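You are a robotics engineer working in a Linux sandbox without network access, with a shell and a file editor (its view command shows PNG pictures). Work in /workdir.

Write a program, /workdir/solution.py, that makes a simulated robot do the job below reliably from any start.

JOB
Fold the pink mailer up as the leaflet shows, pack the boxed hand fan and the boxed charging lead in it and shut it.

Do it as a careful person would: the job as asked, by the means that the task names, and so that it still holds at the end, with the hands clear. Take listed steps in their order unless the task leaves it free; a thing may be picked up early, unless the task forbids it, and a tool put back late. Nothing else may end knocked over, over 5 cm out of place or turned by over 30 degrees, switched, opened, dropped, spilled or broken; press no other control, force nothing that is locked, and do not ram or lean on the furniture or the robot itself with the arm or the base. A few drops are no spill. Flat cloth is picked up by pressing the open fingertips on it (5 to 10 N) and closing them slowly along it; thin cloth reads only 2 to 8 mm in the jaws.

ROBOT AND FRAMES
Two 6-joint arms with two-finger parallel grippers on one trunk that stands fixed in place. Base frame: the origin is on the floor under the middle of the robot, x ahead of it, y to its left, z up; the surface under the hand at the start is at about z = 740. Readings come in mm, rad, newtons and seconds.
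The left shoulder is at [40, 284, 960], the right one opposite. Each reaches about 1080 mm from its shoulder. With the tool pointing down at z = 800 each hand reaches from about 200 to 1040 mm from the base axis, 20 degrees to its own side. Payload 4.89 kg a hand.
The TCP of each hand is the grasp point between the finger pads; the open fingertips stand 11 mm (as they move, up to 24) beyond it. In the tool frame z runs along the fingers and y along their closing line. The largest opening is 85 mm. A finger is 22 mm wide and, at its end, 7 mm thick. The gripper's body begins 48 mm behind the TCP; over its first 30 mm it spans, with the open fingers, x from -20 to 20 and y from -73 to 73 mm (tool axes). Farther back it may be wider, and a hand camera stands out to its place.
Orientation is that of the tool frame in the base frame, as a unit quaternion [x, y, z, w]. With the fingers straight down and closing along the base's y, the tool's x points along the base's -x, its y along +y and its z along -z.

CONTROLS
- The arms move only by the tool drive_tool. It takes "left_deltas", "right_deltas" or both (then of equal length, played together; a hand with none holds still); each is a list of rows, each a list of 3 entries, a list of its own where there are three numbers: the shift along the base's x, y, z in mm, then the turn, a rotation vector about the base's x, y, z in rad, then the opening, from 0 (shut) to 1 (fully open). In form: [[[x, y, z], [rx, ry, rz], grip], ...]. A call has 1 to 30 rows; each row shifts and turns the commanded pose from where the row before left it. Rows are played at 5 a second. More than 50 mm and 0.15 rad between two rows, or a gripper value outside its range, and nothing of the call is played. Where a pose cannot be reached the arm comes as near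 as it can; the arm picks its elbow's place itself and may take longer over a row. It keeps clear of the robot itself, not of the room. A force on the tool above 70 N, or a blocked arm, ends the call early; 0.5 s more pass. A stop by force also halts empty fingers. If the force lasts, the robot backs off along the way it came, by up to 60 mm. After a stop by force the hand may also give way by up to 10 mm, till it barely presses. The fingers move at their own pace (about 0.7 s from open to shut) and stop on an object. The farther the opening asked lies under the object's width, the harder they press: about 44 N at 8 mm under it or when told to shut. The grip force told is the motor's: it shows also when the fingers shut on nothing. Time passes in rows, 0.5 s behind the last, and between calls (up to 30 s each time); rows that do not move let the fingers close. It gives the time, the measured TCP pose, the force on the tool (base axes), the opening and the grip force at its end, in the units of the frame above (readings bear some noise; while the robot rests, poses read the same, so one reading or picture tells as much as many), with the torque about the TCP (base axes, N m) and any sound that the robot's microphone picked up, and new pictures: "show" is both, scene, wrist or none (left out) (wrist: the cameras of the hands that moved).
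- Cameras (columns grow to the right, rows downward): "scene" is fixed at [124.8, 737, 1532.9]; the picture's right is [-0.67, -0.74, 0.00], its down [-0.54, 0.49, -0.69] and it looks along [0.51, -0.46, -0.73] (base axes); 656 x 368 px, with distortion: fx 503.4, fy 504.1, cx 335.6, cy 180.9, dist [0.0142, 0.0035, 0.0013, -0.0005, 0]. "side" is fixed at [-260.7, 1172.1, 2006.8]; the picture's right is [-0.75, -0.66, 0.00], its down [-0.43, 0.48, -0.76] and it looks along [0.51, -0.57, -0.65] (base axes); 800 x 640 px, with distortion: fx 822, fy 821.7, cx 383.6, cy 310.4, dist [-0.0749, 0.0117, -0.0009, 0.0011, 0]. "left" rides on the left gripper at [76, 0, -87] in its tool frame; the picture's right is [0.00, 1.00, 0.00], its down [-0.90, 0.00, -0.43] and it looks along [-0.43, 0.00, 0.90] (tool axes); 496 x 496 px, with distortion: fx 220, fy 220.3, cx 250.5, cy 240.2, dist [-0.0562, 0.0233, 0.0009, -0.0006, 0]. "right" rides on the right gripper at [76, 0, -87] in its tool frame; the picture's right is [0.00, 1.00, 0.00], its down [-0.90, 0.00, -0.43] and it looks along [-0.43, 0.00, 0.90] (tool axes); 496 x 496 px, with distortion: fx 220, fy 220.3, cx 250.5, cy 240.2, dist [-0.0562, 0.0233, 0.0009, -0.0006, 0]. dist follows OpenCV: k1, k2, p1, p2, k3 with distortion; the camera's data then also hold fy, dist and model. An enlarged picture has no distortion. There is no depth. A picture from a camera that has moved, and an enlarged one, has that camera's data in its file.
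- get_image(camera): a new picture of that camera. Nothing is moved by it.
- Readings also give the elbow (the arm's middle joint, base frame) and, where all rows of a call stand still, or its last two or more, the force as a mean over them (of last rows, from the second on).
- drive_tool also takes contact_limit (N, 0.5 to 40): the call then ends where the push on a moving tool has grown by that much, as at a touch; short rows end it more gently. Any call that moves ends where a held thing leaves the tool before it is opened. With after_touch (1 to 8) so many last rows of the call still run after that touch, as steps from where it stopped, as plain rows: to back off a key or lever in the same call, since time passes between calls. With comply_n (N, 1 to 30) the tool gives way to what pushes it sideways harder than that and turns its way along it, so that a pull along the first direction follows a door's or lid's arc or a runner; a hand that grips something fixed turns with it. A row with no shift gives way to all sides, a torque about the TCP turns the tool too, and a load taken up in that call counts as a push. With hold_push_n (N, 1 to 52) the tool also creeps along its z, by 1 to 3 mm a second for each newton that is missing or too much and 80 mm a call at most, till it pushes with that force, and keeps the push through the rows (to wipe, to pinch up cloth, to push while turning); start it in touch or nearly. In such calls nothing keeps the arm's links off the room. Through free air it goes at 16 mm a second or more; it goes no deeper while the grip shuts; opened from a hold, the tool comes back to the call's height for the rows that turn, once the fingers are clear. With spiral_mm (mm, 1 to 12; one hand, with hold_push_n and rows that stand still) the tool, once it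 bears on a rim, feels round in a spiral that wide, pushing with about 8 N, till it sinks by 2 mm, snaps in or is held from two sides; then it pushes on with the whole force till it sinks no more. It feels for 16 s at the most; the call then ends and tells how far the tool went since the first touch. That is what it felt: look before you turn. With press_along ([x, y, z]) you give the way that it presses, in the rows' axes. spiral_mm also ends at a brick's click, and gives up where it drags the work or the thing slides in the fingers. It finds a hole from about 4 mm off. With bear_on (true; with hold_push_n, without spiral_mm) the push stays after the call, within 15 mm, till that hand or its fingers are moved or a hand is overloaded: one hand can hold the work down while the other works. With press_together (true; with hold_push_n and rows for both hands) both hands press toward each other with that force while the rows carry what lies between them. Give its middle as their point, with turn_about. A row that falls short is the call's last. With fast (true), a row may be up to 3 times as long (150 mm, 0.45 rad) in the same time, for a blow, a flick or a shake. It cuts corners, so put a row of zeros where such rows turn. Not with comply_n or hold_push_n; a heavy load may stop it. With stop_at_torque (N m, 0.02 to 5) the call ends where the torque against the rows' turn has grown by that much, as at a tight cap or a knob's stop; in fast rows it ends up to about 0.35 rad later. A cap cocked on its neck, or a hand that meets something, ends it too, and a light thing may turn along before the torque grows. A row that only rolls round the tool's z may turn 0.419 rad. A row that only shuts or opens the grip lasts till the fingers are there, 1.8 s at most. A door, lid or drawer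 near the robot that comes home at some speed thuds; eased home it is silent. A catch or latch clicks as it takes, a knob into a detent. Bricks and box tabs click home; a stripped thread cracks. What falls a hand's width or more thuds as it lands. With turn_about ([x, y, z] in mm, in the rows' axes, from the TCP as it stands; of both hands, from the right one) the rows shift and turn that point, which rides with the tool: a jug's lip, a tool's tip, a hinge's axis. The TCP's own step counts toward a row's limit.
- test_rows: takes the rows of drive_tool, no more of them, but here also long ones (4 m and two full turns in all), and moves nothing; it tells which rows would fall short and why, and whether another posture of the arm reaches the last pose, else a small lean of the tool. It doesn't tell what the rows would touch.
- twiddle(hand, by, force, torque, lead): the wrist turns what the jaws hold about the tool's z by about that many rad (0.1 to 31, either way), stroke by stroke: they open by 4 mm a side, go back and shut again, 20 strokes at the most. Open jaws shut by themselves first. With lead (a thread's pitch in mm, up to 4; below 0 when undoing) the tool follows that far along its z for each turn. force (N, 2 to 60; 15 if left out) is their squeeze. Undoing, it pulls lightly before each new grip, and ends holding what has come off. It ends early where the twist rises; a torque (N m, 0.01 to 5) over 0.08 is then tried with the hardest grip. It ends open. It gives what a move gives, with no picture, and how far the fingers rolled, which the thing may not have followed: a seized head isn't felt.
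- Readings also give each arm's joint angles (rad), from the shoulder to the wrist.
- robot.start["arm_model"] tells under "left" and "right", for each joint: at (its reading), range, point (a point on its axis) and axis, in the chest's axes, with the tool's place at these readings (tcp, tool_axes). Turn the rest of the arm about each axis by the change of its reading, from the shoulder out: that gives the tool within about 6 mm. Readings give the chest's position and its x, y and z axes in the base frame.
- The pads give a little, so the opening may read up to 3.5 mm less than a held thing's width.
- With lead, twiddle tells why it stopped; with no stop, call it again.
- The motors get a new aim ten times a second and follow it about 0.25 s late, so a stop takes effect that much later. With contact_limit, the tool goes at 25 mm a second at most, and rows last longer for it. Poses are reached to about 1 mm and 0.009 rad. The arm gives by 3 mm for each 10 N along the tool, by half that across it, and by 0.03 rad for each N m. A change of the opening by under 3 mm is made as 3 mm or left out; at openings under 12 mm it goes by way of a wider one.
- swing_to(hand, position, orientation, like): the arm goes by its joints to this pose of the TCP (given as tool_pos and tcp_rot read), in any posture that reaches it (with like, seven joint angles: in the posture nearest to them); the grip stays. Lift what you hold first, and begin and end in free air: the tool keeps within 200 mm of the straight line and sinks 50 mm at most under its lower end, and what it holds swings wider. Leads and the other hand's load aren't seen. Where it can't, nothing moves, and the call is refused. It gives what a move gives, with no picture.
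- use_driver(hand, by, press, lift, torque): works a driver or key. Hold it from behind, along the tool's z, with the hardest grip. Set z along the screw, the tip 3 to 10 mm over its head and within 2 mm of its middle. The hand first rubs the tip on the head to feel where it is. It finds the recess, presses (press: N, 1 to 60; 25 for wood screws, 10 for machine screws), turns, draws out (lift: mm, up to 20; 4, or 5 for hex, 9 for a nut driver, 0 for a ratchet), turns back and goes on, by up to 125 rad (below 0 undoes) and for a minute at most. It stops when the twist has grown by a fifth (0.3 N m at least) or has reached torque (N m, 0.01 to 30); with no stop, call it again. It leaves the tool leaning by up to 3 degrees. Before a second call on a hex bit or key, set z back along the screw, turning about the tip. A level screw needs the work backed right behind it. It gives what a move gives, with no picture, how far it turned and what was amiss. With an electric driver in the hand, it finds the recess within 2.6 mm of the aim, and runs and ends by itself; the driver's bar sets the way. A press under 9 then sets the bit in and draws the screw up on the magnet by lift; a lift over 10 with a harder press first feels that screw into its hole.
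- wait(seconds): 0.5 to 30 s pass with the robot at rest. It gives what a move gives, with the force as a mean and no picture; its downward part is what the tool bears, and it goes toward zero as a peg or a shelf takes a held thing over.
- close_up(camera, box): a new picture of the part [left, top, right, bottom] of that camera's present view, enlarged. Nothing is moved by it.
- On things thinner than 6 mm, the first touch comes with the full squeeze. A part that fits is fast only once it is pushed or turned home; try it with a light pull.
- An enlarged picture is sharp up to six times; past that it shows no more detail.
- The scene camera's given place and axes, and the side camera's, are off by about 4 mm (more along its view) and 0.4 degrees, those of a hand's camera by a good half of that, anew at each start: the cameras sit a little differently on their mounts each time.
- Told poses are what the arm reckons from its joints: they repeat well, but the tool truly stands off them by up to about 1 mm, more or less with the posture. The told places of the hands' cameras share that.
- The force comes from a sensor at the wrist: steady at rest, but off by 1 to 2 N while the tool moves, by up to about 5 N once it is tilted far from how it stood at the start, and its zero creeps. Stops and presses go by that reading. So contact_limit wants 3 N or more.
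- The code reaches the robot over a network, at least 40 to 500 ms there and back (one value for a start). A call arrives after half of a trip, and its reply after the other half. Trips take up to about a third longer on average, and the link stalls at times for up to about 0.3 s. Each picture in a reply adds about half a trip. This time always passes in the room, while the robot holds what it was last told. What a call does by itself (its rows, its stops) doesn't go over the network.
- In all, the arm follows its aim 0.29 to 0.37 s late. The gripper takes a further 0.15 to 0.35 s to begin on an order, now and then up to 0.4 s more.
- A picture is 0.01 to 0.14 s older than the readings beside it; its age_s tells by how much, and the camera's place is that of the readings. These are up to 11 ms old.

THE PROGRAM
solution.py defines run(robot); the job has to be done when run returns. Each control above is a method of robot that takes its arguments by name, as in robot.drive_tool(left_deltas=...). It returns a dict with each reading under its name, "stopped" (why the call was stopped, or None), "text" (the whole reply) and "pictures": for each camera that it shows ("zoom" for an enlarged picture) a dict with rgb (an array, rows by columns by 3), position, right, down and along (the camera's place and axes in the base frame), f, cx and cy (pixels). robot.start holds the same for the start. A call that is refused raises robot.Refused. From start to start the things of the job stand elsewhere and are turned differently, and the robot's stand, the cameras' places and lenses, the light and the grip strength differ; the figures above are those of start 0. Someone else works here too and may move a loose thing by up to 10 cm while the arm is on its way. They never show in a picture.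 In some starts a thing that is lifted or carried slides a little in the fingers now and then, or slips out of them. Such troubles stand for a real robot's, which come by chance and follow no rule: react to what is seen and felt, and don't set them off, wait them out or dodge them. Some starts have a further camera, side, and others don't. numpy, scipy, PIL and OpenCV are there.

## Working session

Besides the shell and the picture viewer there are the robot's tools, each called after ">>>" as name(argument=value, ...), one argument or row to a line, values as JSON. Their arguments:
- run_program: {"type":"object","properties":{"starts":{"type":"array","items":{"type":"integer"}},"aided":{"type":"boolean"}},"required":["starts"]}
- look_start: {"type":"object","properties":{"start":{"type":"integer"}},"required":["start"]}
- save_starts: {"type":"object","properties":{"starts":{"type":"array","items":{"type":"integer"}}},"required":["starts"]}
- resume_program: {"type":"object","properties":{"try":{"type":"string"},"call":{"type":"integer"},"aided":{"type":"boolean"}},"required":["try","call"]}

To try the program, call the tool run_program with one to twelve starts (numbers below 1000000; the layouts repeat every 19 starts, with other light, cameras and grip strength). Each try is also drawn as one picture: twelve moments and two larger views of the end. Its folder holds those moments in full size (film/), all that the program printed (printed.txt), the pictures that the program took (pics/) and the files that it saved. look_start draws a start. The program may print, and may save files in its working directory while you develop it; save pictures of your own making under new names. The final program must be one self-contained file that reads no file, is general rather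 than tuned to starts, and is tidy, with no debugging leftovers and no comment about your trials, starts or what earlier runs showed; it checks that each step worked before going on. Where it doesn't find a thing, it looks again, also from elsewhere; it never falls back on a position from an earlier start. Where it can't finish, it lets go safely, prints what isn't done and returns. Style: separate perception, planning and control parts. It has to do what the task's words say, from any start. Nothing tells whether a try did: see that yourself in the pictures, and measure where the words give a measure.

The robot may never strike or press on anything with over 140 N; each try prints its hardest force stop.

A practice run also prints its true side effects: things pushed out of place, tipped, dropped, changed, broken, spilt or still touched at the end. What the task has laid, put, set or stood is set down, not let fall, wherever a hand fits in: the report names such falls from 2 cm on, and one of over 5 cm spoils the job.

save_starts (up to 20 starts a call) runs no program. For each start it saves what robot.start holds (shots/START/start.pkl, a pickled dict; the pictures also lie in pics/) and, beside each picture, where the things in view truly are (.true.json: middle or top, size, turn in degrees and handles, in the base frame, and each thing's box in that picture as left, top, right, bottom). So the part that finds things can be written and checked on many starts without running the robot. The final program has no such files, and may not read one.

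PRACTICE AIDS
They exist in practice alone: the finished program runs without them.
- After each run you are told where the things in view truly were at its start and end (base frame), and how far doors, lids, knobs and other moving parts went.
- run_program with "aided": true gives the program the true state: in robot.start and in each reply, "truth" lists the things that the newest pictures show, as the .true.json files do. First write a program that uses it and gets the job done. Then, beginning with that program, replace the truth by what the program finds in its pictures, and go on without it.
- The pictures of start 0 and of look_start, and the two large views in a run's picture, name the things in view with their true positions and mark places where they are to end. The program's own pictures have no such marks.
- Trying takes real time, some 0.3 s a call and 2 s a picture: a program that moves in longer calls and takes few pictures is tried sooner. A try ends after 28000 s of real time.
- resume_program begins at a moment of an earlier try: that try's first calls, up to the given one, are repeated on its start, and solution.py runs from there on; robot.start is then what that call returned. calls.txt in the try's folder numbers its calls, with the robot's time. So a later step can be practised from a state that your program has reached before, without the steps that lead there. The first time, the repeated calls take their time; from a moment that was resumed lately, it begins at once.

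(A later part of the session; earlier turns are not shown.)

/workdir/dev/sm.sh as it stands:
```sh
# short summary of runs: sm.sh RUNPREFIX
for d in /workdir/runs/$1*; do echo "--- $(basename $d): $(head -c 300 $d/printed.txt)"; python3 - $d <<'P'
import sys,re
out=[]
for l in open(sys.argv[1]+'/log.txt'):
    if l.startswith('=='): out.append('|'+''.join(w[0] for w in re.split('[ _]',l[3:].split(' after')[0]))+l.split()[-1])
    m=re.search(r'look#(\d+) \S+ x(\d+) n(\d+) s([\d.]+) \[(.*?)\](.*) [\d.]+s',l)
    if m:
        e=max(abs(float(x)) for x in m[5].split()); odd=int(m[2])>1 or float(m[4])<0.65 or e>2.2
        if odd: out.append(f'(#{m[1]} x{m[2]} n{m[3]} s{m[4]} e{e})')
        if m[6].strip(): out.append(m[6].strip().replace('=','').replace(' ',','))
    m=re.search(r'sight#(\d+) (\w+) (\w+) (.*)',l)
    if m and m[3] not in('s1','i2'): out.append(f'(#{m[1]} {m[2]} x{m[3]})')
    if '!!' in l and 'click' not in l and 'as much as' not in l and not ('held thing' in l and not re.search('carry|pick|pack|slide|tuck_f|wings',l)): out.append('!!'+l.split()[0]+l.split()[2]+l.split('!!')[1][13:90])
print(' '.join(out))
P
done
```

```bash
cd /workdir; bash dev/sm.sh 050
```

```text
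--- 050_start121: Stopped: the left hand can't reach its target. Not done: shut the lid.
The hands could not be taken clear: the left hand can't reach its target.
|ftm#0 |ftfwu#8 |tf7-#13 (#19 x3 n417 s0.91 e0.5) F87/87 |mrtf#49 |tf27#53 (#62 x3 n370 s0.84 e0.3) |ftbwu#75 |tf--#79 (#85 x3 n113 s0.74 e0.7) B89/89?,L-0/1,F86/86? |ftei#118 |fe-#118 B71/70?,L-1/0,F87/88?,lB91/89,lF90/90 |fe1#141 B65/66?,L4/0?,F88/88,rB91/89,rF91/91 |sw#156 B88/86?,L-5/-6?,F88/88? |rtswo#170 |fsw1#170 rW37/36,rI15/19 |rsf1#186 rW46/48,rI54/48 |fsw-#218 lW40/39?,lI16/11 |rsf-#234 L-6/-7? |ftg#265 |tf--#276 (#283 x3 n191 s0.65 e1.1) |ptbcl#297 |pu#305 |ptbhf#339 |pu#347 |bttf#369 L-10/-9 |tf-6#373 (#382 x3 n259 s0.75 e1.2) L-10/-9 L-11/-9 |stl#395 |fw#395 L-9/-8?,lG1/0,rG1/0 L83/90?,T90/89?,lG90/89,rG90/89 |fw#423 L83/90?,lG90/89,rG90/89 !!#428fold_wings:1574out of reach, approached as far as the arm can': 'row 13 (row 13: joint 4 at  !!#430clear_hands:1638out of reach, approached as far as the arm can': 'row 1 (row 1: joint 4 at it
--- 050_start122: The mailer is folded, packed and shut.
|ftm#0 |ftfwu#8 |tf7-#13 (#19 x3 n429 s0.92 e1.1) F85/87 |mrtf#49 |tf27#53 (#60 x3 n352 s0.84 e1.7) |ftbwu#73 |tf--#77 (#83 x3 n128 s0.52 e1.7) B89/89?,L5/6,F84/84? |ftei#116 |fe-#116 B70/69?,L4/5,F87/87?,lB90/88,lF90/90 |fe1#139 B71/71?,L6/5,F87/88?,rB91/89,rF89/91 |sw#154 B86/88?,L-7/-8?,F87/88? |rtswo#168 |fsw1#168 rW40/39,rI17/18 |rsf1#184 rW48/50,rI55/49 |fsw-#215 lW39/39?,lI17/11 |rsf-#231 L0/-8? |ftg#262 (#273 x1 n157 s0.78 e2.3) |tf--#273 (#285 x6 n170 s0.60 e1.4) (#289 x1 n160 s0.68 e2.4) (#298 x1 n334 s0.79 e2.6) |ptbcl#299 |pu#307 |ptbhf#341 |pu#349 |bttf#371 L-9/-9 |tf-6#375 (#384 x3 n250 s0.67 e1.7) L-11/-11 L-12/-11 |stl#397 |fw#397 L-10/-8,lG0/0,rG1/0 L90/91?,T90/89?,lG90/89,rG90/89
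```

```bash
cd /workdir/dev; wc -l f/p*.py; cat f/p0.py
```

```text
  210 f/p0.py
  335 f/p1.py
  279 f/p2.py
  845 f/p3.py
 1669 total
"""Fold a flat roll-end mailer, pack two boxed goods in it and shut it, with two arms.

The file has four parts: the models of the things, perception (fitting the models to the hand
cameras' pictures), planning (where the mailer and the hands should go) and control.

Lengths are in mm and angles in degrees. The mailer's own frame has its origin on the table under
the middle of its floor, X to its right, Y toward its lid and Z up. A side is -1 (left) or +1
(right); the hand of that side works on it.
"""
import re
from collections import namedtuple
from itertools import product

import cv2
import numpy as np
from scipy import ndimage
from scipy.spatial.transform import Rotation

# ================================================================================================
# Models
# ================================================================================================

TABLE_Z = 740.0
LEFT, RIGHT = -1, 1
SIDES = (LEFT, RIGHT)
NAME = {LEFT: "left", RIGHT: "right"}
UP = np.array([0.0, 0.0, 1.0])
PLACE = ("x", "y", "yaw")
POSE = ("x", "y", "z", "yaw", "pitch", "roll")

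CARD = 3.0                      # thickness of the card
HALF_X, HALF_Y = 108.3, 66.5    # from the floor's middle to the creases round it
WALL, SIDE_WALL = 74.5, 75.0    # heights of the front and back walls, and of the side walls
RIM = 6.8                       # the strip on top of a side wall
INNER = 73.5                    # the inner side wall
LID = 129.0
TUCK = 70.5
WING_X = 96.4                   # from the lid's middle to a wing's crease


def sin(angle):
    return np.sin(np.radians(angle))


def cos(angle):
    return np.cos(np.radians(angle))


def unit(vector):
    vector = np.asarray(vector, float)
    return vector / np.linalg.norm(vector, axis=-1, keepdims=True)


def turn(axis, angle):
    """The matrix of a turn about an axis."""
    return Rotation.from_rotvec(unit(axis) * np.radians(angle)).as_matrix()


class Frame:
    """A rigid transform: the origin and axes of one frame in another."""

    def __init__(self, origin=(0, 0, 0), axes=np.eye(3)):
        self.origin, self.axes = np.asarray(origin, float), axes

    @classmethod
    def of(cls, state):
        """The frame of a thing; what its state doesn't name is as for a thing flat on the table."""
        x, y, z, *angles = (state.get(name, 0.0) for name in POSE)
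        return cls([x, y, TABLE_Z + z], Rotation.from_euler("ZYX", angles, degrees=True).as_matrix())

    @classmethod
    def hinged(cls, point, outward, angle):
        """Folds what lies outward of a level crease through the point upward by the angle."""
        axes = turn([outward[1], -outward[0], 0], angle)
        return cls(np.asarray(point, float) - axes @ point, axes)

    def __matmul__(self, other):
        return Frame(self.point(other.origin), self.axes @ other.axes)

    def point(self, points):
        return np.asarray(points, float) @ self.axes.T + self.origin

    def local(self, points):
        return (np.asarray(points, float) - self.origin) @ self.axes

    def inverse(self):
        return Frame(self.local([0, 0, 0]), self.axes.T)

    @property
    def yaw(self):
        return np.degrees(np.arctan2(-self.axes[0, 1], self.axes[1, 1]))


class Panel:
    """A convex piece of a blank, as it lies flat, with points spread along its edge and over it."""

    def __init__(self, name, parent, crease, outward, corners):
        self.name, self.parent, self.crease, self.outward = name, parent, crease, outward
        self.corners = cv2.convexHull(np.float32(corners))[:, 0].astype(float)
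        sides = np.roll(self.corners, -1, 0) - self.corners
        self.normals = unit(sides[:, ::-1] * [1, -1])
        counts = np.ceil(np.linalg.norm(sides, axis=1) / 6).astype(int)
        self.edge = np.vstack([corner + np.outer((np.arange(n) + 0.5) / n, side)
                               for corner, side, n in zip(self.corners, sides, counts)])
        self.edge_normals = np.repeat(self.normals, counts, 0)
        spans = [np.linspace(a, b, 2 * int((b - a) / 25) + 3)[1::2]
                 for a, b in zip(self.corners.min(0), self.corners.max(0))]
        grid = np.stack(np.meshgrid(*spans), -1).reshape(-1, 2)
        self.area = grid[self.outside(grid) <= 0]

    def outside(self, points):
        """How far points in its plane are outside its edge; negative within it."""
        return (points @ self.normals.T - (self.corners * self.normals).sum(1)).max(1)


def at_height(points, height):
    return np.column_stack([points, np.full(len(points), float(height))])


class Shape:
    """Panels joined by creases. Its state gives its pose and the fold of each panel by name.

    The first panel lies `height` above its origin. `rest` is its state to begin with, without its
    place, and `radius` how far its origin may be from the middle of a patch of its colour.
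    """

    def __init__(self, name, panels, height, thickness, fold, radius):
        self.name, self.panels, self.height, self.thickness = name, panels, height, thickness
        self.rest, self.radius = {panel.name: fold for panel in panels[1:]}, radius

    def frames(self, state):
        """Where the middle plane of each panel is in the base frame."""
        frames = {}
        for panel in self.panels:
            if panel.parent is None:
                frames[panel.name] = Frame.of(state) @ Frame(UP * self.height)
            else:
                fold = Frame.hinged([*panel.crease, 0], panel.outward, state[panel.name])
                frames[panel.name] = frames[panel.parent] @ fold
        return list(frames.values())

    def distance(self, frames, points):
        """How near the nearest of the points is to its panels."""
        parts = ((panel, frame.local(points)) for panel, frame in zip(self.panels, frames))
        return min(np.hypot(panel.outside(local[:, :2]).clip(0), local[:, 2]).min()
                   for panel, local in parts) - self.thickness / 2


def rectangle(x0, x1, y0, y1):
    return [(x0, y0), (x1, y0), (x1, y1), (x0, y1)]


def mailer_shape():
    top, lid_end = HALF_Y + WALL, HALF_Y + WALL + LID
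    outer = HALF_X + SIDE_WALL
    tuck = [(93, lid_end)] + [(70.4 + 22 * cos(a), lid_end + TUCK - 22 + 22 * sin(a))
                              for a in (0, 30, 60, 90)]
    ear = np.array([(104.8, 68), (167.5, 68), (167.8, 123.6), (142, 137.5), (104.8, 139.7)])
    wing = np.array([(WING_X, 142.3), (120, 150.7), (141.5, 168.5), (163.3, 199), (163.3, 241.7),
                     (WING_X, 265.8)])
    panels = [
        Panel("floor", None, None, None, rectangle(-HALF_X, HALF_X, -HALF_Y, HALF_Y)),
        Panel("front", "floor", (0, -HALF_Y), (0, -1), rectangle(-106, 106, -top - 0.7, -HALF_Y)),
        Panel("back", "floor", (0, HALF_Y), (0, 1), rectangle(-106, 106, HALF_Y, top)),
        Panel("lid", "back", (0, top), (0, 1), rectangle(-98, 98, top, lid_end)),
        Panel("tuck", "lid", (0, lid_end), (0, 1), tuck + [(-x, y) for x, y in tuck]),
    ]
    for s, side in NAME.items():
        panels += [
            Panel(f"{side} front ear", "front", (s * 104.8, 0), (s, 0), ear * [s, -1]),
            Panel(f"{side} back ear", "back", (s * 104.8, 0), (s, 0), ear * [s, 1]),
            Panel(f"{side} wing", "lid", (s * WING_X, 0), (s, 0), wing * [s, 1]),
        ]
        for name, parent, start, length, near, far in (
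                (f"{side} wall", "floor", HALF_X, SIDE_WALL, 67.8, 67.8),
                (f"{side} rim", f"{side} wall", outer, RIM, 64.2, 64.2),
                (f"{side} inner", f"{side} rim", outer + RIM, INNER, 64, 61)):
            corners = [(s * x, e * y) for x, y in ((start, near), (start + length, far)) for e in SIDES]
            panels.append(Panel(name, parent, (s * start, 0), (s, 0), corners))
    return Shape("mailer", panels, CARD / 2, CARD, fold=0.0, radius=160)


class Carton(Shape):
    """A closed carton, with its origin in its middle."""

    def __init__(self, name, length, width, height):
        x, y = length / 2, width / 2
        panels = [Panel("top", None, None, None, rectangle(-x, x, -y, y))]
        for s, side in NAME.items():
            panels += [Panel(f"{side} end", "top", (s * x, 0), (s, 0), rectangle(s * x, s * (x + height), -y, y)),
                       Panel(f"{side} side", "top", (0, s * y), (0, s), rectangle(-x, x, s * y, s * (y + height)))]
        panels.append(Panel("bottom", "right side", (0, y + height), (0, 1),
                            rectangle(-x, x, y + height, y + height + width)))
        super().__init__(name, panels, height / 2, 0.0, fold=-90.0, radius=x)
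        self.rest.update(z=height / 2, pitch=0.0, roll=0.0)
        self.size = np.array([length, width, height], float)

    def corners(self, state):
        return Frame.of(state).point(self.size / 2 * list(product(SIDES, repeat=3)))

    def lying_flat(self, state):
        """The nearest state in which it lies on a long face, on the table or on the mailer's floor."""
        roll = 90 * round(state["roll"] / 90)
        return {**state, "z": (self.size[1 if roll % 180 else 2] + CARD) / 2, "pitch": 0.0, "roll": roll}


MAILER = mailer_shape()
FAN = Carton("boxed hand fan", 165, 50, 36)
LEAD = Carton("boxed charging lead", 85, 45, 18)
```

```bash
cd /workdir/dev; cat f/p1.py
```

```text
# ================================================================================================
# Perception
# ================================================================================================

MOUNT_SPREAD = np.array([2.0, 2.0, 3.0, 0.3, 0.3, 0.3])


def white_balance(picture):
    """Gains that make the gripper's palm grey. Take them high up, where the card doesn't light it."""
    rows, columns = picture["rgb"].shape[:2]
    palm = picture["rgb"][-rows // 10:, 2 * columns // 5:3 * columns // 5].mean((0, 1))
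    return (palm[1] / palm).clip(0.85, 1.18)


class View:
    """One hand-camera picture, sorted by colour, with the geometry to project into it.

    `mount` is the camera's shift and turn off its nominal place, shared by all its views.
    """

    def __init__(self, picture, mount, gains):
        self.focal = np.array([picture["f"], picture.get("fy", picture["f"])])
        self.centre = np.array([picture["cx"], picture["cy"]]) - 0.5
        self.nominal = Frame(picture["position"],
                             np.column_stack([picture[axis] for axis in ("right", "down", "along")]))
        self.mount = mount
        matrix = np.array([[self.focal[0], 0, self.centre[0]], [0, self.focal[1], self.centre[1]], [0, 0, 1]])
        self.rgb = cv2.undistort(np.float32(picture["rgb"]), matrix, np.float64(picture.get("dist", [0] * 5)))
        smooth = cv2.GaussianBlur(self.rgb, (0, 0), 0.7)
        self.glare = smooth[..., 1] > 247
        r, g, b = cv2.split(np.where(self.glare[..., None], 255, smooth * gains))
        warm, cold = (r - g) / (r + g + 20), (b - g) / (b + g + 20)
        self.blue = (cold > 0.07) & (warm < -0.04) & (b > 60)
        self.green = (warm < -0.075) & (cold < 0.05)
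        self.orange = (warm > 0.13) & (cold < -0.06)
        self.pink = (cold > -0.04) & np.select([smooth[..., 0] > 246, r > 55, r > 35],
                                               [r - g > 8, warm > 0.06, warm > 0.18], False)
        black = (g < 75) & ~(self.green | self.pink | self.orange | self.blue)
        self.dark = cv2.morphologyEx(np.uint8(black), cv2.MORPH_OPEN, np.ones((5, 5))) > 0
        self.pale = (r > 110) & ~(self.blue | self.orange | self.green)
        self.mark = {MAILER: self.pink, LEAD: self.blue, FAN: self.orange}
        self.colour = {MAILER: self.pink}

    def tell_cartons(self, mailer):
        """Marks each carton's pixels: its own colour, and the pale print and glare that join it."""
        card = self.pink & (cv2.dilate(silhouette(MAILER, mailer, self), np.ones((15, 15))) > 0)
        for carton in (LEAD, FAN):
            mask = np.uint8(self.mark[carton] | self.pale & ~card)
            labels = cv2.connectedComponents(cv2.morphologyEx(mask, cv2.MORPH_CLOSE, np.ones((5, 5))))[1]
            marked = cv2.erode(np.uint8(self.mark[carton]), np.ones((3, 3))) > 0
            self.colour[carton] = ndimage.binary_fill_holes(np.isin(labels, labels[marked]))
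        return self

    def camera(self):
        return self.nominal @ Frame(self.mount[:3], Rotation.from_rotvec(np.radians(self.mount[3:])).as_matrix())

    def project(self, points):
        """Pixels of points in the base frame; NaN for points that aren't in front of the lens."""
        local = self.camera().local(points)
        depth = np.where(local[..., 2:] > 20, local[..., 2:], np.nan)
        return local[..., :2] / depth * self.focal + self.centre

    def grain(self, points):
        """The unit of a fit's errors at the points, in pixels: one pixel, or a millimetre if that is more."""
        return (self.focal[0] / self.camera().local(points)[..., 2].clip(20)).clip(1)

    @staticmethod
    def read(image, pixels):
        """The image's values at the pixels, zero outside it."""
        u, v = np.moveaxis(np.nan_to_num(pixels, nan=-1).round().astype(int), -1, 0)
        within = (u >= 0) & (v >= 0) & (u < image.shape[1]) & (v < image.shape[0])
        return image[v * within, u * within] * within

    def evidence(self, shape):
        """For each pixel, how much it speaks for the shape covering it. Hands and glare tell nothing."""
        return np.select([self.mark[shape], self.colour[shape], self.green, self.dark | self.glare],
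                         [1.0, 0.5, -1.0, 0.0], -0.4)


def outline(shape, frames, eye, beyond):
    """Each panel's points on the shape's silhouette as seen from the eye, and points just beyond them."""
    pairs = []
    for panel, frame in zip(shape.panels, frames):
        face = np.sign(frame.local(eye)[2]) * shape.thickness / 2
        pairs.append(np.stack([at_height(panel.edge, face),
                               at_height(panel.edge + beyond * panel.edge_normals, face)], 1))
    outer = np.vstack([frame.point(pair[:, 1]) for frame, pair in zip(frames, pairs)])
    free = np.ones(len(outer), bool)
    for panel, frame in zip(shape.panels, frames):
        start = frame.local(eye)
        rays = frame.local(outer) - start
        reach = -start[2] / (rays[:, 2:] + 1e-9)
        free &= ~((reach[:, 0] > 0) & (panel.outside((start + reach * rays)[:, :2]) < 1.5))
    masks = np.split(free, np.cumsum([len(pair) for pair in pairs])[:-1])
    return [pair[mask] for pair, mask in zip(pairs, masks)]


def placed(frames, points):
    return np.concatenate([frame.point(part) for frame, part in zip(frames, points)])


def search(shape, state, views, shift, swing, steps):
    """The best place on a grid round the state's: its colour within the silhouette and not beyond."""
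    offsets = np.arange(-shift, shift + 1, steps[0])
    shifts = at_height(np.stack(np.meshgrid(offsets, offsets), -1).reshape(-1, 2), 0)
    yaws = state["yaw"] + np.arange(-swing, swing + 0.1, steps[1])
    scores = np.zeros((len(yaws), len(shifts)))
    for view in views:
        evidence = view.evidence(shape)
        for row, yaw in zip(scores, yaws):
            frames = shape.frames({**state, "yaw": yaw})
            within = placed(frames, [at_height(panel.area, 0) for panel in shape.panels])
            beyond = placed(frames, outline(shape, frames, view.camera().origin, 4 + steps[0] / 2))[::3, 1]
            for points, sign in ((within, 1), (beyond, -1)):
                row += sign * view.read(evidence, view.project(points + shifts[:, None])).mean(1)
    i, j = np.unravel_index(scores.argmax(), scores.shape)
    return {**state, "x": state["x"] + shifts[j, 0], "y": state["y"] + shifts[j, 1], "yaw": yaws[i]}


def find_edges(shape, view, pixels, normals, reach):
    """How far along each normal the shape's colour ends, in its lengths; NaN where no such edge is seen."""
    steps = np.arange(-reach - 4, reach + 5)
    lines = np.nan_to_num(pixels[:, None] + steps[:, None] * normals[:, None], nan=-9)
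    inside = view.read(view.colour[shape], lines)
    outside = view.read(~view.colour[shape] & ~view.dark, lines)
    ends = inside[:, :-7] & inside[:, 3:-4] & ~inside[:, 4:-3] & outside[:, 7:]
    distance = np.where(ends, np.abs(steps[3:-4] + 0.5), np.inf)
    first = distance.argmin(1)
    window = lines[np.arange(len(lines))[:, None], first[:, None] + np.arange(8)]
    colours = cv2.remap(view.rgb, np.float32(window), None, cv2.INTER_LINEAR)
    colours -= colours[:, -1:]
    share = (colours * colours[:, :1]).sum(2) / ((colours[:, :1] ** 2).sum(2) + 1)
    return np.where(ends.any(1), steps[first] + share.clip(0, 1).sum(1) - 0.5, np.nan)


Fit = namedtuple("Fit", "state spread matched share convincing")


def merit(fit):
    return fit.matched * fit.share


def refine(shape, state, spread, views, reaches=(12, 6, 3, 3), calibrate=False):
    """Fits the silhouette to the pictures' edges.

    `spread` names the state's values that may change and how far they are expected to be off. With
    `calibrate`, the cameras' mounts are fitted too.
    """
    names = list(spread)
    mounts = list({id(view.mount): view.mount for view in views}.values()) if calibrate else []
    values = np.concatenate([[state[name] for name in names], *mounts])
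    expected = np.concatenate([values[:len(names)], np.zeros(6 * len(mounts))])
    stiffness = np.concatenate([list(spread.values())] + [MOUNT_SPREAD] * len(mounts)) ** -2.0

    def adopt(trial):
        for mount, part in zip(mounts, trial[len(names):].reshape(-1, 6)):
            mount[:] = part
        return {**state, **dict(zip(names, trial))}

    def project(trial):
        frames = shape.frames(adopt(trial))
        return [view.project(placed(frames, line)) for view, line in zip(views, lines)]

    for reach in reaches:
        frames = shape.frames(adopt(values))
        lines = [outline(shape, frames, view.camera().origin, 4) for view in views]
        lines = [[np.concatenate([pair, pair[:, :1] + np.cross(UP, pair[:, 1:] - pair[:, :1])], 1)
                  for pair in line] for line in lines]
        pixels, normals, errors, seen = [], [], [], 0
        for view, line, points in zip(views, lines, project(values)):
            across = unit((points[:, 2] - points[:, 0])[:, ::-1] * [1, -1])
            across *= np.sign((across * (points[:, 1] - points[:, 0])).sum(1, keepdims=True))
            grain = view.grain(placed(frames, line)[:, :1])
            pixels.append(points[:, 0])
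            normals.append(across / grain)
            across *= grain
            errors.append(find_edges(shape, view, points[:, 0], across, reach))
            seen += (view.read(~view.dark, points[:, 0] + 4 * across)
                     & view.read(~view.dark, points[:, 0] - 4 * across)).sum()
        found = np.isfinite(np.concatenate(errors))
        pixels, normals, errors = (np.concatenate(part)[found] for part in (pixels, normals, errors))
        slopes = np.nan_to_num(np.column_stack([
            ((np.concatenate(project(values + nudge))[found, 0] - pixels) * normals).sum(1) / 0.05
            for nudge in np.eye(len(values)) * 0.05]))
        step = np.zeros(len(values))
        for scale in np.linspace(reach / 2, max(reach / 6, 0.7), 6):
            weights = 1 / (1 + ((errors - slopes @ step) / scale) ** 2) ** 2
            matrix = slopes.T * weights @ slopes + np.diag(stiffness)
            step = np.linalg.solve(matrix, slopes.T * weights @ errors + stiffness * (expected - values))
        values = values + step
    matched = int((np.abs(errors - slopes @ step) < 1.5).sum())
    spreads = dict(zip(names, np.sqrt(np.diag(np.linalg.inv(matrix)))))
    share = matched / max(seen, 1)
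    error = max(spreads["x"], spreads["y"], np.radians(spreads["yaw"]) * shape.radius)
    return Fit(adopt(values), spreads, matched, share, matched >= 20 and share > 0.5 and error < 2.5)


def locate(shape, state, views, shift, swing, folds=None):
    """The fit of a shape that may be anywhere within the shift and swing of the state's place."""
    step = np.clip(shift / 8, 8, 16)
    state = search(shape, state, views, shift, swing, (step, 6))
    state = search(shape, state, views, step, 6, (step / 4, 1.5))
    return refine(shape, state, {"x": 10, "y": 10, "yaw": 4, **(folds or {})}, views, (6, 4, 3))


def find(shape, views, yaw, swing):
    """The best fit of a shape at any patch of its colour in the views, or None."""
    fits = []
    for view in views:
        _, _, stats, centres = cv2.connectedComponentsWithStats(np.uint8(view.mark[shape]))
        camera = view.camera()
        for index in 1 + np.argsort(-stats[1:, cv2.CC_STAT_AREA])[:5]:
            ray = camera.axes @ [*((centres[index] - view.centre) / view.focal), 1]
            if ray[2] > -0.2:
                continue
            depth = (TABLE_Z + 2 * shape.height - camera.origin[2]) / ray[2]
            if stats[index, cv2.CC_STAT_AREA] * (depth / view.focal[0]) ** 2 < shape.radius ** 2 / 8:
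                continue
            x, y, _ = camera.origin + depth * ray
            fits.append(locate(shape, {**shape.rest, "x": x, "y": y, "yaw": yaw}, [view], shape.radius, swing))
    return max((fit for fit in fits if fit.convincing), key=merit, default=None)


def locate_tumbled(carton, middle, views):
    """The fit of a carton near a point, where it may lie on any face or lean on something.

    Random poses climb toward the one that covers most of its colour in both of two views. It is
    taken to lie flat unless that fits much worse.
    """
    random = np.random.default_rng(0)
    normals = np.repeat(np.vstack([np.eye(3), -np.eye(3)]), 60, 0)
    points = np.where(normals, normals, random.uniform(-1, 1, normals.shape)) * carton.size / 2
    evidence = [view.evidence(carton) for view in views]

    def score(poses):
        axes = Rotation.from_euler("ZYX", poses[:, 3:], degrees=True).as_matrix().swapaxes(1, 2)
        resting = np.abs(axes[..., 2]) @ carton.size / 2
        poses[:, 2] = poses[:, 2].clip(resting, resting + SIDE_WALL + CARD)
        surface = points @ axes + poses[:, None, :3] + UP * TABLE_Z
        sums = []
        for view, image in zip(views, evidence):
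            rays = view.camera().origin - surface
            sizes = (normals / carton.size @ axes * rays).sum(2).clip(0) / np.linalg.norm(rays, axis=2) ** 3
            sums.append((sizes * view.read(image, view.project(surface))).sum(1))
        return np.mean(sums, 0) + np.min(sums, 0)

    poses = random.uniform(-1, 1, (4000, 6)) * [110, 110, 60, 90, 60, 0] + [*middle[:2], 0, 0, 0, 0]
    poses[::2, 4], poses[::3, 5] = 0, 90
    scores = np.concatenate([score(part) for part in np.split(poses, 10)])
    for count, step in ((80, 12), (40, 6), (20, 3)):
        best = np.argsort(-scores)[:count]
        poses, scores = poses[best], scores[best]
        for _ in range(60):
            trials = poses + random.normal(0, step, poses.shape) * (random.random(poses.shape) < 0.5)
            results = score(trials)
            better = results > scores
            poses[better], scores[better] = trials[better], results[better]
    states = [{**carton.rest, **dict(zip(POSE, pose))} for pose in poses[np.argsort(-scores)[:12]]]
    free = max((refine(carton, state, dict.fromkeys(POSE, 15), views, (8, 4, 3)) for state in states), key=merit)
    flat = refine(carton, carton.lying_flat(free.state), {**dict.fromkeys(PLACE, 15), "z": 0.5}, views, (8, 4, 3))
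    return flat if flat.convincing and merit(flat) > 0.6 * merit(free) else free


def silhouette(shape, state, view):
    """The pixels that the shape would cover."""
    mask = np.zeros(view.dark.shape, np.uint8)
    edges = [at_height(panel.edge, 0) for panel in shape.panels]
    pixels = view.project(placed(shape.frames(state), edges))
    for polygon in np.split(pixels, np.cumsum([len(edge) for edge in edges])[:-1]):
        polygon = polygon[np.isfinite(polygon[:, 0])]
        if len(polygon):
            cv2.fillConvexPoly(mask, np.int32(polygon.round()), 1)
    return mask


def scan_folds(shape, state, views, names):
    """Tries each named crease through its range; one that can't be seen keeps its expected fold."""
    evidence = [np.float32(view.evidence(shape)) for view in views]

    def score(trial, name):
        seen = sum(float(np.vdot(image, silhouette(shape, trial, view))) for image, view in zip(evidence, views))
        return seen - 5 * abs(trial[name] - state[name])

    best = state
    for name in 2 * list(names):
        angles = np.arange(state[name] % 6 - 36, 126, 6)
        best = max(({**best, name: angle} for angle in angles), key=lambda trial: score(trial, name))
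    return best


class Room:
    """A map of the table from above: where its front edge is and what else stands on it."""

    CELL = 5.0
    CORNER = np.array([300.0, -600.0])
    SIZE = (180, 320)

    def __init__(self, views, things):
        cells = np.stack(np.meshgrid(*map(np.arange, self.SIZE), indexing="ij"), -1)
        points = np.dstack([self.CORNER + self.CELL * cells, np.full(self.SIZE, TABLE_Z)])
        seen, mat = np.zeros(self.SIZE, bool), np.zeros(self.SIZE, bool)
        for view in views:
            pixels = view.project(points)
            seen |= view.read(cv2.erode(np.uint8(~view.dark), np.ones((7, 7))), pixels) > 0
            mat |= view.read(view.green, pixels)
        seen &= self.distances(self.footprints(things)) > 30
        near = seen & (np.abs(points[..., 1] - things[MAILER]["y"] - 100) < 400)
        on_table = (mat & near).sum(1) > 0.7 * near.sum(1)
        first = np.convolve(on_table, np.ones(12), "valid").argmax()
        self.edge = self.CORNER[0] + self.CELL * first
        self.blocked = cv2.morphologyEx(np.uint8(seen & ~mat), cv2.MORPH_OPEN, np.ones((3, 3)))
        self.blocked[:first + 4] = 0

    def cells(self, points):
        return ((points[..., :2] - self.CORNER) / self.CELL)[..., ::-1]

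    def footprints(self, things):
        mask = np.zeros(self.SIZE, np.uint8)
        for shape, state in things.items():
            for panel, frame in zip(shape.panels, shape.frames(state)):
                corners = self.cells(frame.point(at_height(panel.corners, 0)))
                cv2.fillConvexPoly(mask, np.int32(corners.round()), 1)
        return mask

    def distances(self, mask):
        """For each cell, how far it is outside the mask; negative within it."""
        outside, inside = (cv2.distanceTransform(np.uint8(m), cv2.DIST_L2, 5) for m in (mask == 0, mask > 0))
        return self.CELL * (outside - inside)

    def clearance(self, things):
        """A function that tells how far points are from the obstacles and the given things."""
        distances = self.distances(self.blocked | self.footprints(things))
        return lambda points: View.read(distances, self.cells(points))
```

```bash
cd /workdir/dev; cat f/p2.py
```

```text
# ================================================================================================
# Planning
# ================================================================================================

Target = namedtuple("Target", "position axes grip")

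JAW = 85.0                                  # the largest opening
SHOULDER = {LEFT: np.array([60.0, 420.0, 960.0]), RIGHT: np.array([60.0, -420.0, 960.0])}
ARM, ARM_OFFSET, WRIST, HAND = 816.0, 134.0, 100.0, 242.0
FRONTWARD = np.array([0.0, -1.0, 0.0])
TABLE = Frame([0, 0, TABLE_Z])
SQUARE_YAW = -90.0                          # the mailer's front wall faces the robot
LID_LIFT_X = 30.0                           # where the lid is lifted from the table
LID_ROOM = (250.0, 200.0)                   # a hand beyond this X or this Y is clear of the open lid


def tip_length(grip):
    """How far the fingertips stand beyond the TCP; the fingers swing forward as they close."""
    return np.sqrt(57.5 ** 2 - (37 - JAW / 2 * (1 - grip)) ** 2) - 33


def pointing(back, camera):
    """The tool's axes with its wrist toward `back` and its camera toward `camera`."""
    z = -unit(back)
    x = unit(np.asarray(camera) - z * np.dot(camera, z))
    return np.column_stack([x, np.cross(z, x), z])


def jaws_along_y(side, tilt=0.0):
    return pointing([side * sin(tilt), 0, cos(tilt)], [side, 0, 0])


def jaws_along_x(side, tilt=0.0):
    return pointing([side * sin(tilt), 0, cos(tilt)], FRONTWARD)


def tips_at(frame, point, axes, grip, finger=None, behind=0.0):
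    """The target that puts the middle between the fingertips at a point, all given in a frame.

    With `finger`, it puts there the tip of the finger that lies that way, `behind` its gripping face.
    """
    sideways = 0 if finger is None else (JAW / 2 * grip + behind) * np.sign(axes[:, 1] @ finger)
    axes = frame.axes @ axes
    return Target(frame.point(point) - axes @ [0, sideways, tip_length(grip)], axes, grip)


def shifted(target, shift):
    return target._replace(position=target.position + shift)


def reach_margin(side, target):
    """How much farther the arm could stretch than the target needs."""
    wrist = target.position - HAND * target.axes[:, 2] - SHOULDER[side]
    heading = np.arctan2(wrist[1], wrist[0]) - side * np.arcsin(min(1, ARM_OFFSET / np.hypot(*wrist[:2])))
    ahead = np.array([np.cos(heading), np.sin(heading), 0])
    forearm_end = wrist - WRIST * unit(np.cross(target.axes[:, 2], np.cross(UP, ahead)))
    return ARM - np.hypot(forearm_end @ ahead, forearm_end[2])


def within_reach(side, target):
    """The target, leant toward the shoulder about the fingertips as far as is needed to reach it."""
    tips = target.position + tip_length(target.grip) * target.axes[:, 2]
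    for lean in range(0, 40, 2):
        rotation = turn(np.cross(tips - SHOULDER[side], UP), lean)
        leant = Target(tips + rotation @ (target.position - tips), rotation @ target.axes, target.grip)
        if reach_margin(side, leant) > 10:
            break
    return leant


def overview(side, offset):
    """A place high over that side of the table, for looking at all of it."""
    point = np.array([680, 90 - side * 210, 370]) + [*offset, 0]
    return within_reach(side, tips_at(TABLE, point, pointing(UP, [-1, 0, 0]), 1))


def perch(box, side, along_x=False):
    """A place beside and over the mailer, clear of all its parts, for looking at it."""
    if along_x:
        return within_reach(side, tips_at(box, [side * 215, 20, 190], jaws_along_x(side), 1))
    return within_reach(side, tips_at(box, [side * 140, -35, 190], jaws_along_y(side), 1))


def holding_axes(box, spot):
    """How the right hand leans to hold down a spot on the blank, out of the left one's way."""
    choices = [turn(UP, min(SQUARE_YAW - box.yaw, 0) * part) @ jaws_along_y(RIGHT, tilt)
               for part, tilt in ((0, 25), (0.5, 28), (1, 32), (1, 38))]
    reached = (axes for axes in choices if reach_margin(RIGHT, tips_at(box, [*spot, 70], axes, 1)) > 10)
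    return next(reached, choices[-1])


def zone(x0, x1, y0, y1):
    """Points that fill a rectangle of the mailer's frame."""
    spans = [np.linspace(a, b, int(abs(b - a) / 20) + 2) for a, b in ((x0, x1), (y0, y1))]
    return at_height(np.stack(np.meshgrid(*spans), -1).reshape(-1, 2), 0)


# What a stage of the work asks of the mailer's place: the best place for the arms, the zones that
# should be free (with a weight each) and the fingertip places that an upright hand has to reach.
Site = namedtuple("Site", "best zones reaches")
FOLDING_SITE = Site(
    best=(605, 190),
    zones=[(zone(-290, 290, -15, 15), 2.0), (zone(-60, 60, 340, 365), 2.0),
           (zone(-310, -140, -70, 160), 1.0), (zone(140, 315, -135, 135), 0.5)],
    reaches=[(LEFT, (LID_LIFT_X, 318, 70)), (RIGHT, (100, 0, 110))])
PACKING_SITE = Site(
    best=(645, 90),
    zones=[(zone(-200, 0, -60, 90), 1.0), (zone(0, 185, -60, 20), 0.5), (zone(0, 235, 20, 130), 0.5)],
    reaches=[(RIGHT, (-40, 0, 140))])


def low_outline(state):
    """The points of the mailer's edges that are near the table, in its own frame."""
    points = placed(MAILER.frames(state), [at_height(panel.edge[::2], 0) for panel in MAILER.panels])
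    points = Frame.of(state).local(points)
    return points[points[:, 2] < 40]


def choose_place(site, state, edge, clearance):
    """The place, square to the robot, that suits a stage of the work best."""
    zones = [(low_outline(state), 3.0), *site.zones]

    def cost(place):
        box = Frame.of(place)
        crowding = [weight * max(0, 10 - clearance(box.point(points)).min()) for points, weight in zones]
        stretch = [4 * max(0, 12 - reach_margin(side, tips_at(box, point, jaws_along_y(side), 1)))
                   for side, point in site.reaches]
        return np.square(crowding + stretch).sum() + 0.3 * np.hypot(*(box.origin[:2] - site.best))

    return min(({"x": x, "y": y, "yaw": SQUARE_YAW}
                for x in np.arange(max(edge + 52, site.best[0] - 40), max(edge + 70, site.best[0] + 31), 5.0)
                for y in np.arange(site.best[1] - 90, site.best[1] + 171, 5.0)), key=cost)


def plan_slide(state, goal, clearance):
    """Places to slide the mailer through on its way to the goal, by the way that has most room."""
    points = low_outline(state)
    start, end = (np.array([place[name] for name in PLACE], float) for place in (state, goal))

    def room_by(via):
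        way = np.vstack([np.linspace(start, via, 8)[1:], np.linspace(via, end, 8)])
        return sum(min(12, clearance(Frame.of(dict(zip(PLACE, place))).point(points)).min()) for place in way)

    shares = [(0.5, 0.5, 0.5), (0, 1, 0.5), (1, 0, 0.5), (0.5, 0.5, 1), (0.5, 0.5, 0), (0, 0, 1), (1, 1, 0)]
    via = max((start + (end - start) * share for share in shares), key=room_by)
    return [dict(zip(PLACE, via)), goal]


def astride_wall(box, side, height, grip):
    """A finger on each face of a side wall."""
    return tips_at(box, [side * (HALF_X - RIM / 2), -4, height], jaws_along_x(side), grip)


def outside_wall(box, side, height, grip, tilt=0.0, away=0.0):
    """One fingertip on the outer face of a side wall, and the other finger over the floor."""
    point = [side * (HALF_X + 2.2 + away), -4, height]
    return tips_at(box, point, jaws_along_x(side, tilt), grip, [side, 0, 0])


def lid_frame(box, back, lid):
    """A frame on the lid's crease that has the mailer's axes when the lid stands upright."""
    return box @ Frame([0, HALF_Y + WALL * cos(back), CARD / 2 + WALL * sin(back)], turn([1, 0, 0], back + lid - 90))


def wing_target(box, side, lid, wing, grip, away=0.0):
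    """Fingers on both faces of a wing, from its top edge, leaning toward its free end."""
    frame = lid_frame(box, 89, lid) @ Frame([side * WING_X, 0, 0], turn(UP, -side * wing))
    return tips_at(frame, [side * (50 + away * sin(25)), 0, 86 + away * cos(25)], jaws_along_y(side, 25), grip)


def tuck_target(box, lid, tuck, grip, away=0.0):
    """The right hand's fingers on both faces of the tuck flap, from its free edge."""
    frame = lid_frame(box, 89, lid) @ Frame([0, 0, LID], turn([1, 0, 0], tuck))
    return tips_at(frame, [40 + away * sin(30), 0, 38 + away * cos(30)], jaws_along_y(RIGHT, 30), grip)


def cap_target(box, lid, tuck, away=0.0):
    """The right hand astride the tuck flap's crease, one fingertip on the lid and one on the flap."""
    half, leg = (180 - tuck) / 2, 45
    frame = lid_frame(box, 89, lid) @ Frame([25, 0, LID], turn([1, 0, 0], -half))
    grip = 2 * (leg * sin(half) + CARD / 2 * cos(half)) / JAW
    return tips_at(frame, [0, 0, away - leg * cos(half) + CARD / 2 * sin(half)], jaws_along_y(RIGHT), grip)


def round_the_lid(box, start, end):
    """Targets that take the right hand from one place to another without meeting the open lid."""
    places = box.local([start.position, end.position])
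    if places[:, 1].max() < 5 or places[:, 1].min() > LID_ROOM[1] or places[:, 0].min() > LID_ROOM[0] - 5:
        return [end]
    wide = [shifted(target, box.axes[:, 0] * max(0, LID_ROOM[0] + 30 - place[0]))
            for target, place in zip((start, end), places)]
    return [within_reach(RIGHT, target) for target in wide] + [end]


def upright_over(target, height):
    """The right hand upright, that far above a target and at least clear of the mailer's walls."""
    position = target.position + UP * height
    position[2] = np.clip(position[2], TABLE_Z + 130, TABLE_Z + 190)
    return within_reach(RIGHT, Target(position, pointing(UP, np.cross(target.axes[:, 1], -UP)), target.grip))


def spare_seat(box, carton, edge, clearance):
    """A free place on the table for a carton, to the right of the mailer."""
    x, y, _ = carton.size / 2
    points = zone(-x, x, -y - 30, y + 30)

    def room(seat):
        return min(30, clearance(seat.point(points)).min(), seat.origin[0] - edge - y)

    return max((box @ Frame([out, back, 0]) for out in (280, 330, 380) for back in (0, 60, -60, 120)), key=room)


def viewpoints(box, middle):
    """Two targets for the right hand from which its camera sees a carton, in the open mailer or not."""
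    x, y, _ = box.local(middle)
    if x < LID_ROOM[0] and y < LID_ROOM[1] + 20:
        x, y = (x - 30, -15) if x < HALF_X else (x, min(y, -15)) if y < 60 else (LID_ROOM[0], y)
    return [within_reach(RIGHT, tips_at(box, [x, y, 170], axes, 1))
            for axes in (jaws_along_x(RIGHT), jaws_along_y(RIGHT))]


def extent(box, carton, state):
    """The least and greatest X, Y and Z of a carton in the mailer's frame."""
    corners = box.local(carton.corners(state))
    return corners.min(0), corners.max(0)


def is_stowed(box, carton, state):
    """Whether a carton lies in the mailer, clear of where the lid, its wings and its tuck flap go."""
    low, high = extent(box, carton, state)
    return max(-low[0], high[0]) < WING_X - 3 and -58 < low[1] and high[1] < HALF_Y + 4 and high[2] < WALL - 8


def hand_points(grip):
    """Points on the outside of the fingers, their knuckles and the camera, in the tool's frame."""
    gap = JAW / 2 * grip
    bends = [(gap, 0), (gap + 7, 0), (gap + 13, 6), (gap + 13, 40), (gap + 30, 47), (61 + 7 * grip, 87 + 12 * grip)]
    profile = np.vstack([np.linspace(a, b, int(np.hypot(*np.subtract(a, b)) / 3) + 2) for a, b in zip(bends, bends[1:])])
    fingers = [(x, s * y, tip_length(grip) - back) for x in (-12, 12) for s in SIDES for y, back in profile]
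    return np.array(fingers + [(x, 0, -83) for x in range(-54, 97, 4)])


# A way to take a carton. `seat` is the frame under the carton once the fingers have squared it up,
# `tool` the tool's frame in that one, `opening` the grip to come with and `lean` the tool's tilt
# along the carton.
Grasp = namedtuple("Grasp", "seat tool width opening lean")


def holding(grasp, seat, grip=0):
    """The target that puts a held carton on a seat."""
    frame = seat @ grasp.tool
    return Target(frame.origin, frame.axes, grip)


def plan_grasp(carton, state, height, obstacles):
    """The plainest grasp of a carton's sides that is clear of the obstacles and in reach, or None.

    The fingertips go down to that height above its underside.
    """
    pose = Frame.of(state)
    across = 1 + np.abs(pose.axes[2, 1:]).argmin()
    y, z = pose.axes[:, across], pose.axes[:, 3 - across]
    y, z = y * np.sign(y @ [cos(20), -sin(20), 0]), z * np.sign(z @ [0, -0.2, 1])
    seat = Frame(pose.origin - z * carton.size[3 - across] / 2, np.column_stack([np.cross(y, z), y, z]))
    width = carton.size[across]
    frames = {shape: shape.frames(where) for shape, where in obstacles.items()}
    choices = product(range(-60, 61, 15), range(-24, 25, 6), (0, -20, 20), (0, 4), (0, 0.5, 0.8))
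    for lean, tilt, along, higher, narrower in sorted(choices, key=lambda c: np.abs(c) @ [1, 1.2, 0.7, 1, 5]):
        tips = np.array([along, 0, height + higher])
        squared = seat @ Frame(tips, turn([1, 0, 0], tilt)) @ Frame(-tips)
        tool = Frame(*tips_at(Frame(), tips, jaws_along_y(RIGHT, lean), width / JAW)[:2])
        grasp = Grasp(squared, tool, width, 1 - narrower * (1 - width / JAW), lean)
        target = holding(grasp, squared)
        points = (squared @ tool).point(hand_points(grasp.opening))
        if (target.axes[2, 2] < -cos(48) and points[:, 2].min() > TABLE_Z and reach_margin(RIGHT, target) > 8
                and all(shape.distance(frames[shape], points) > 1.5 for shape in frames)):
            return grasp
    return None
```

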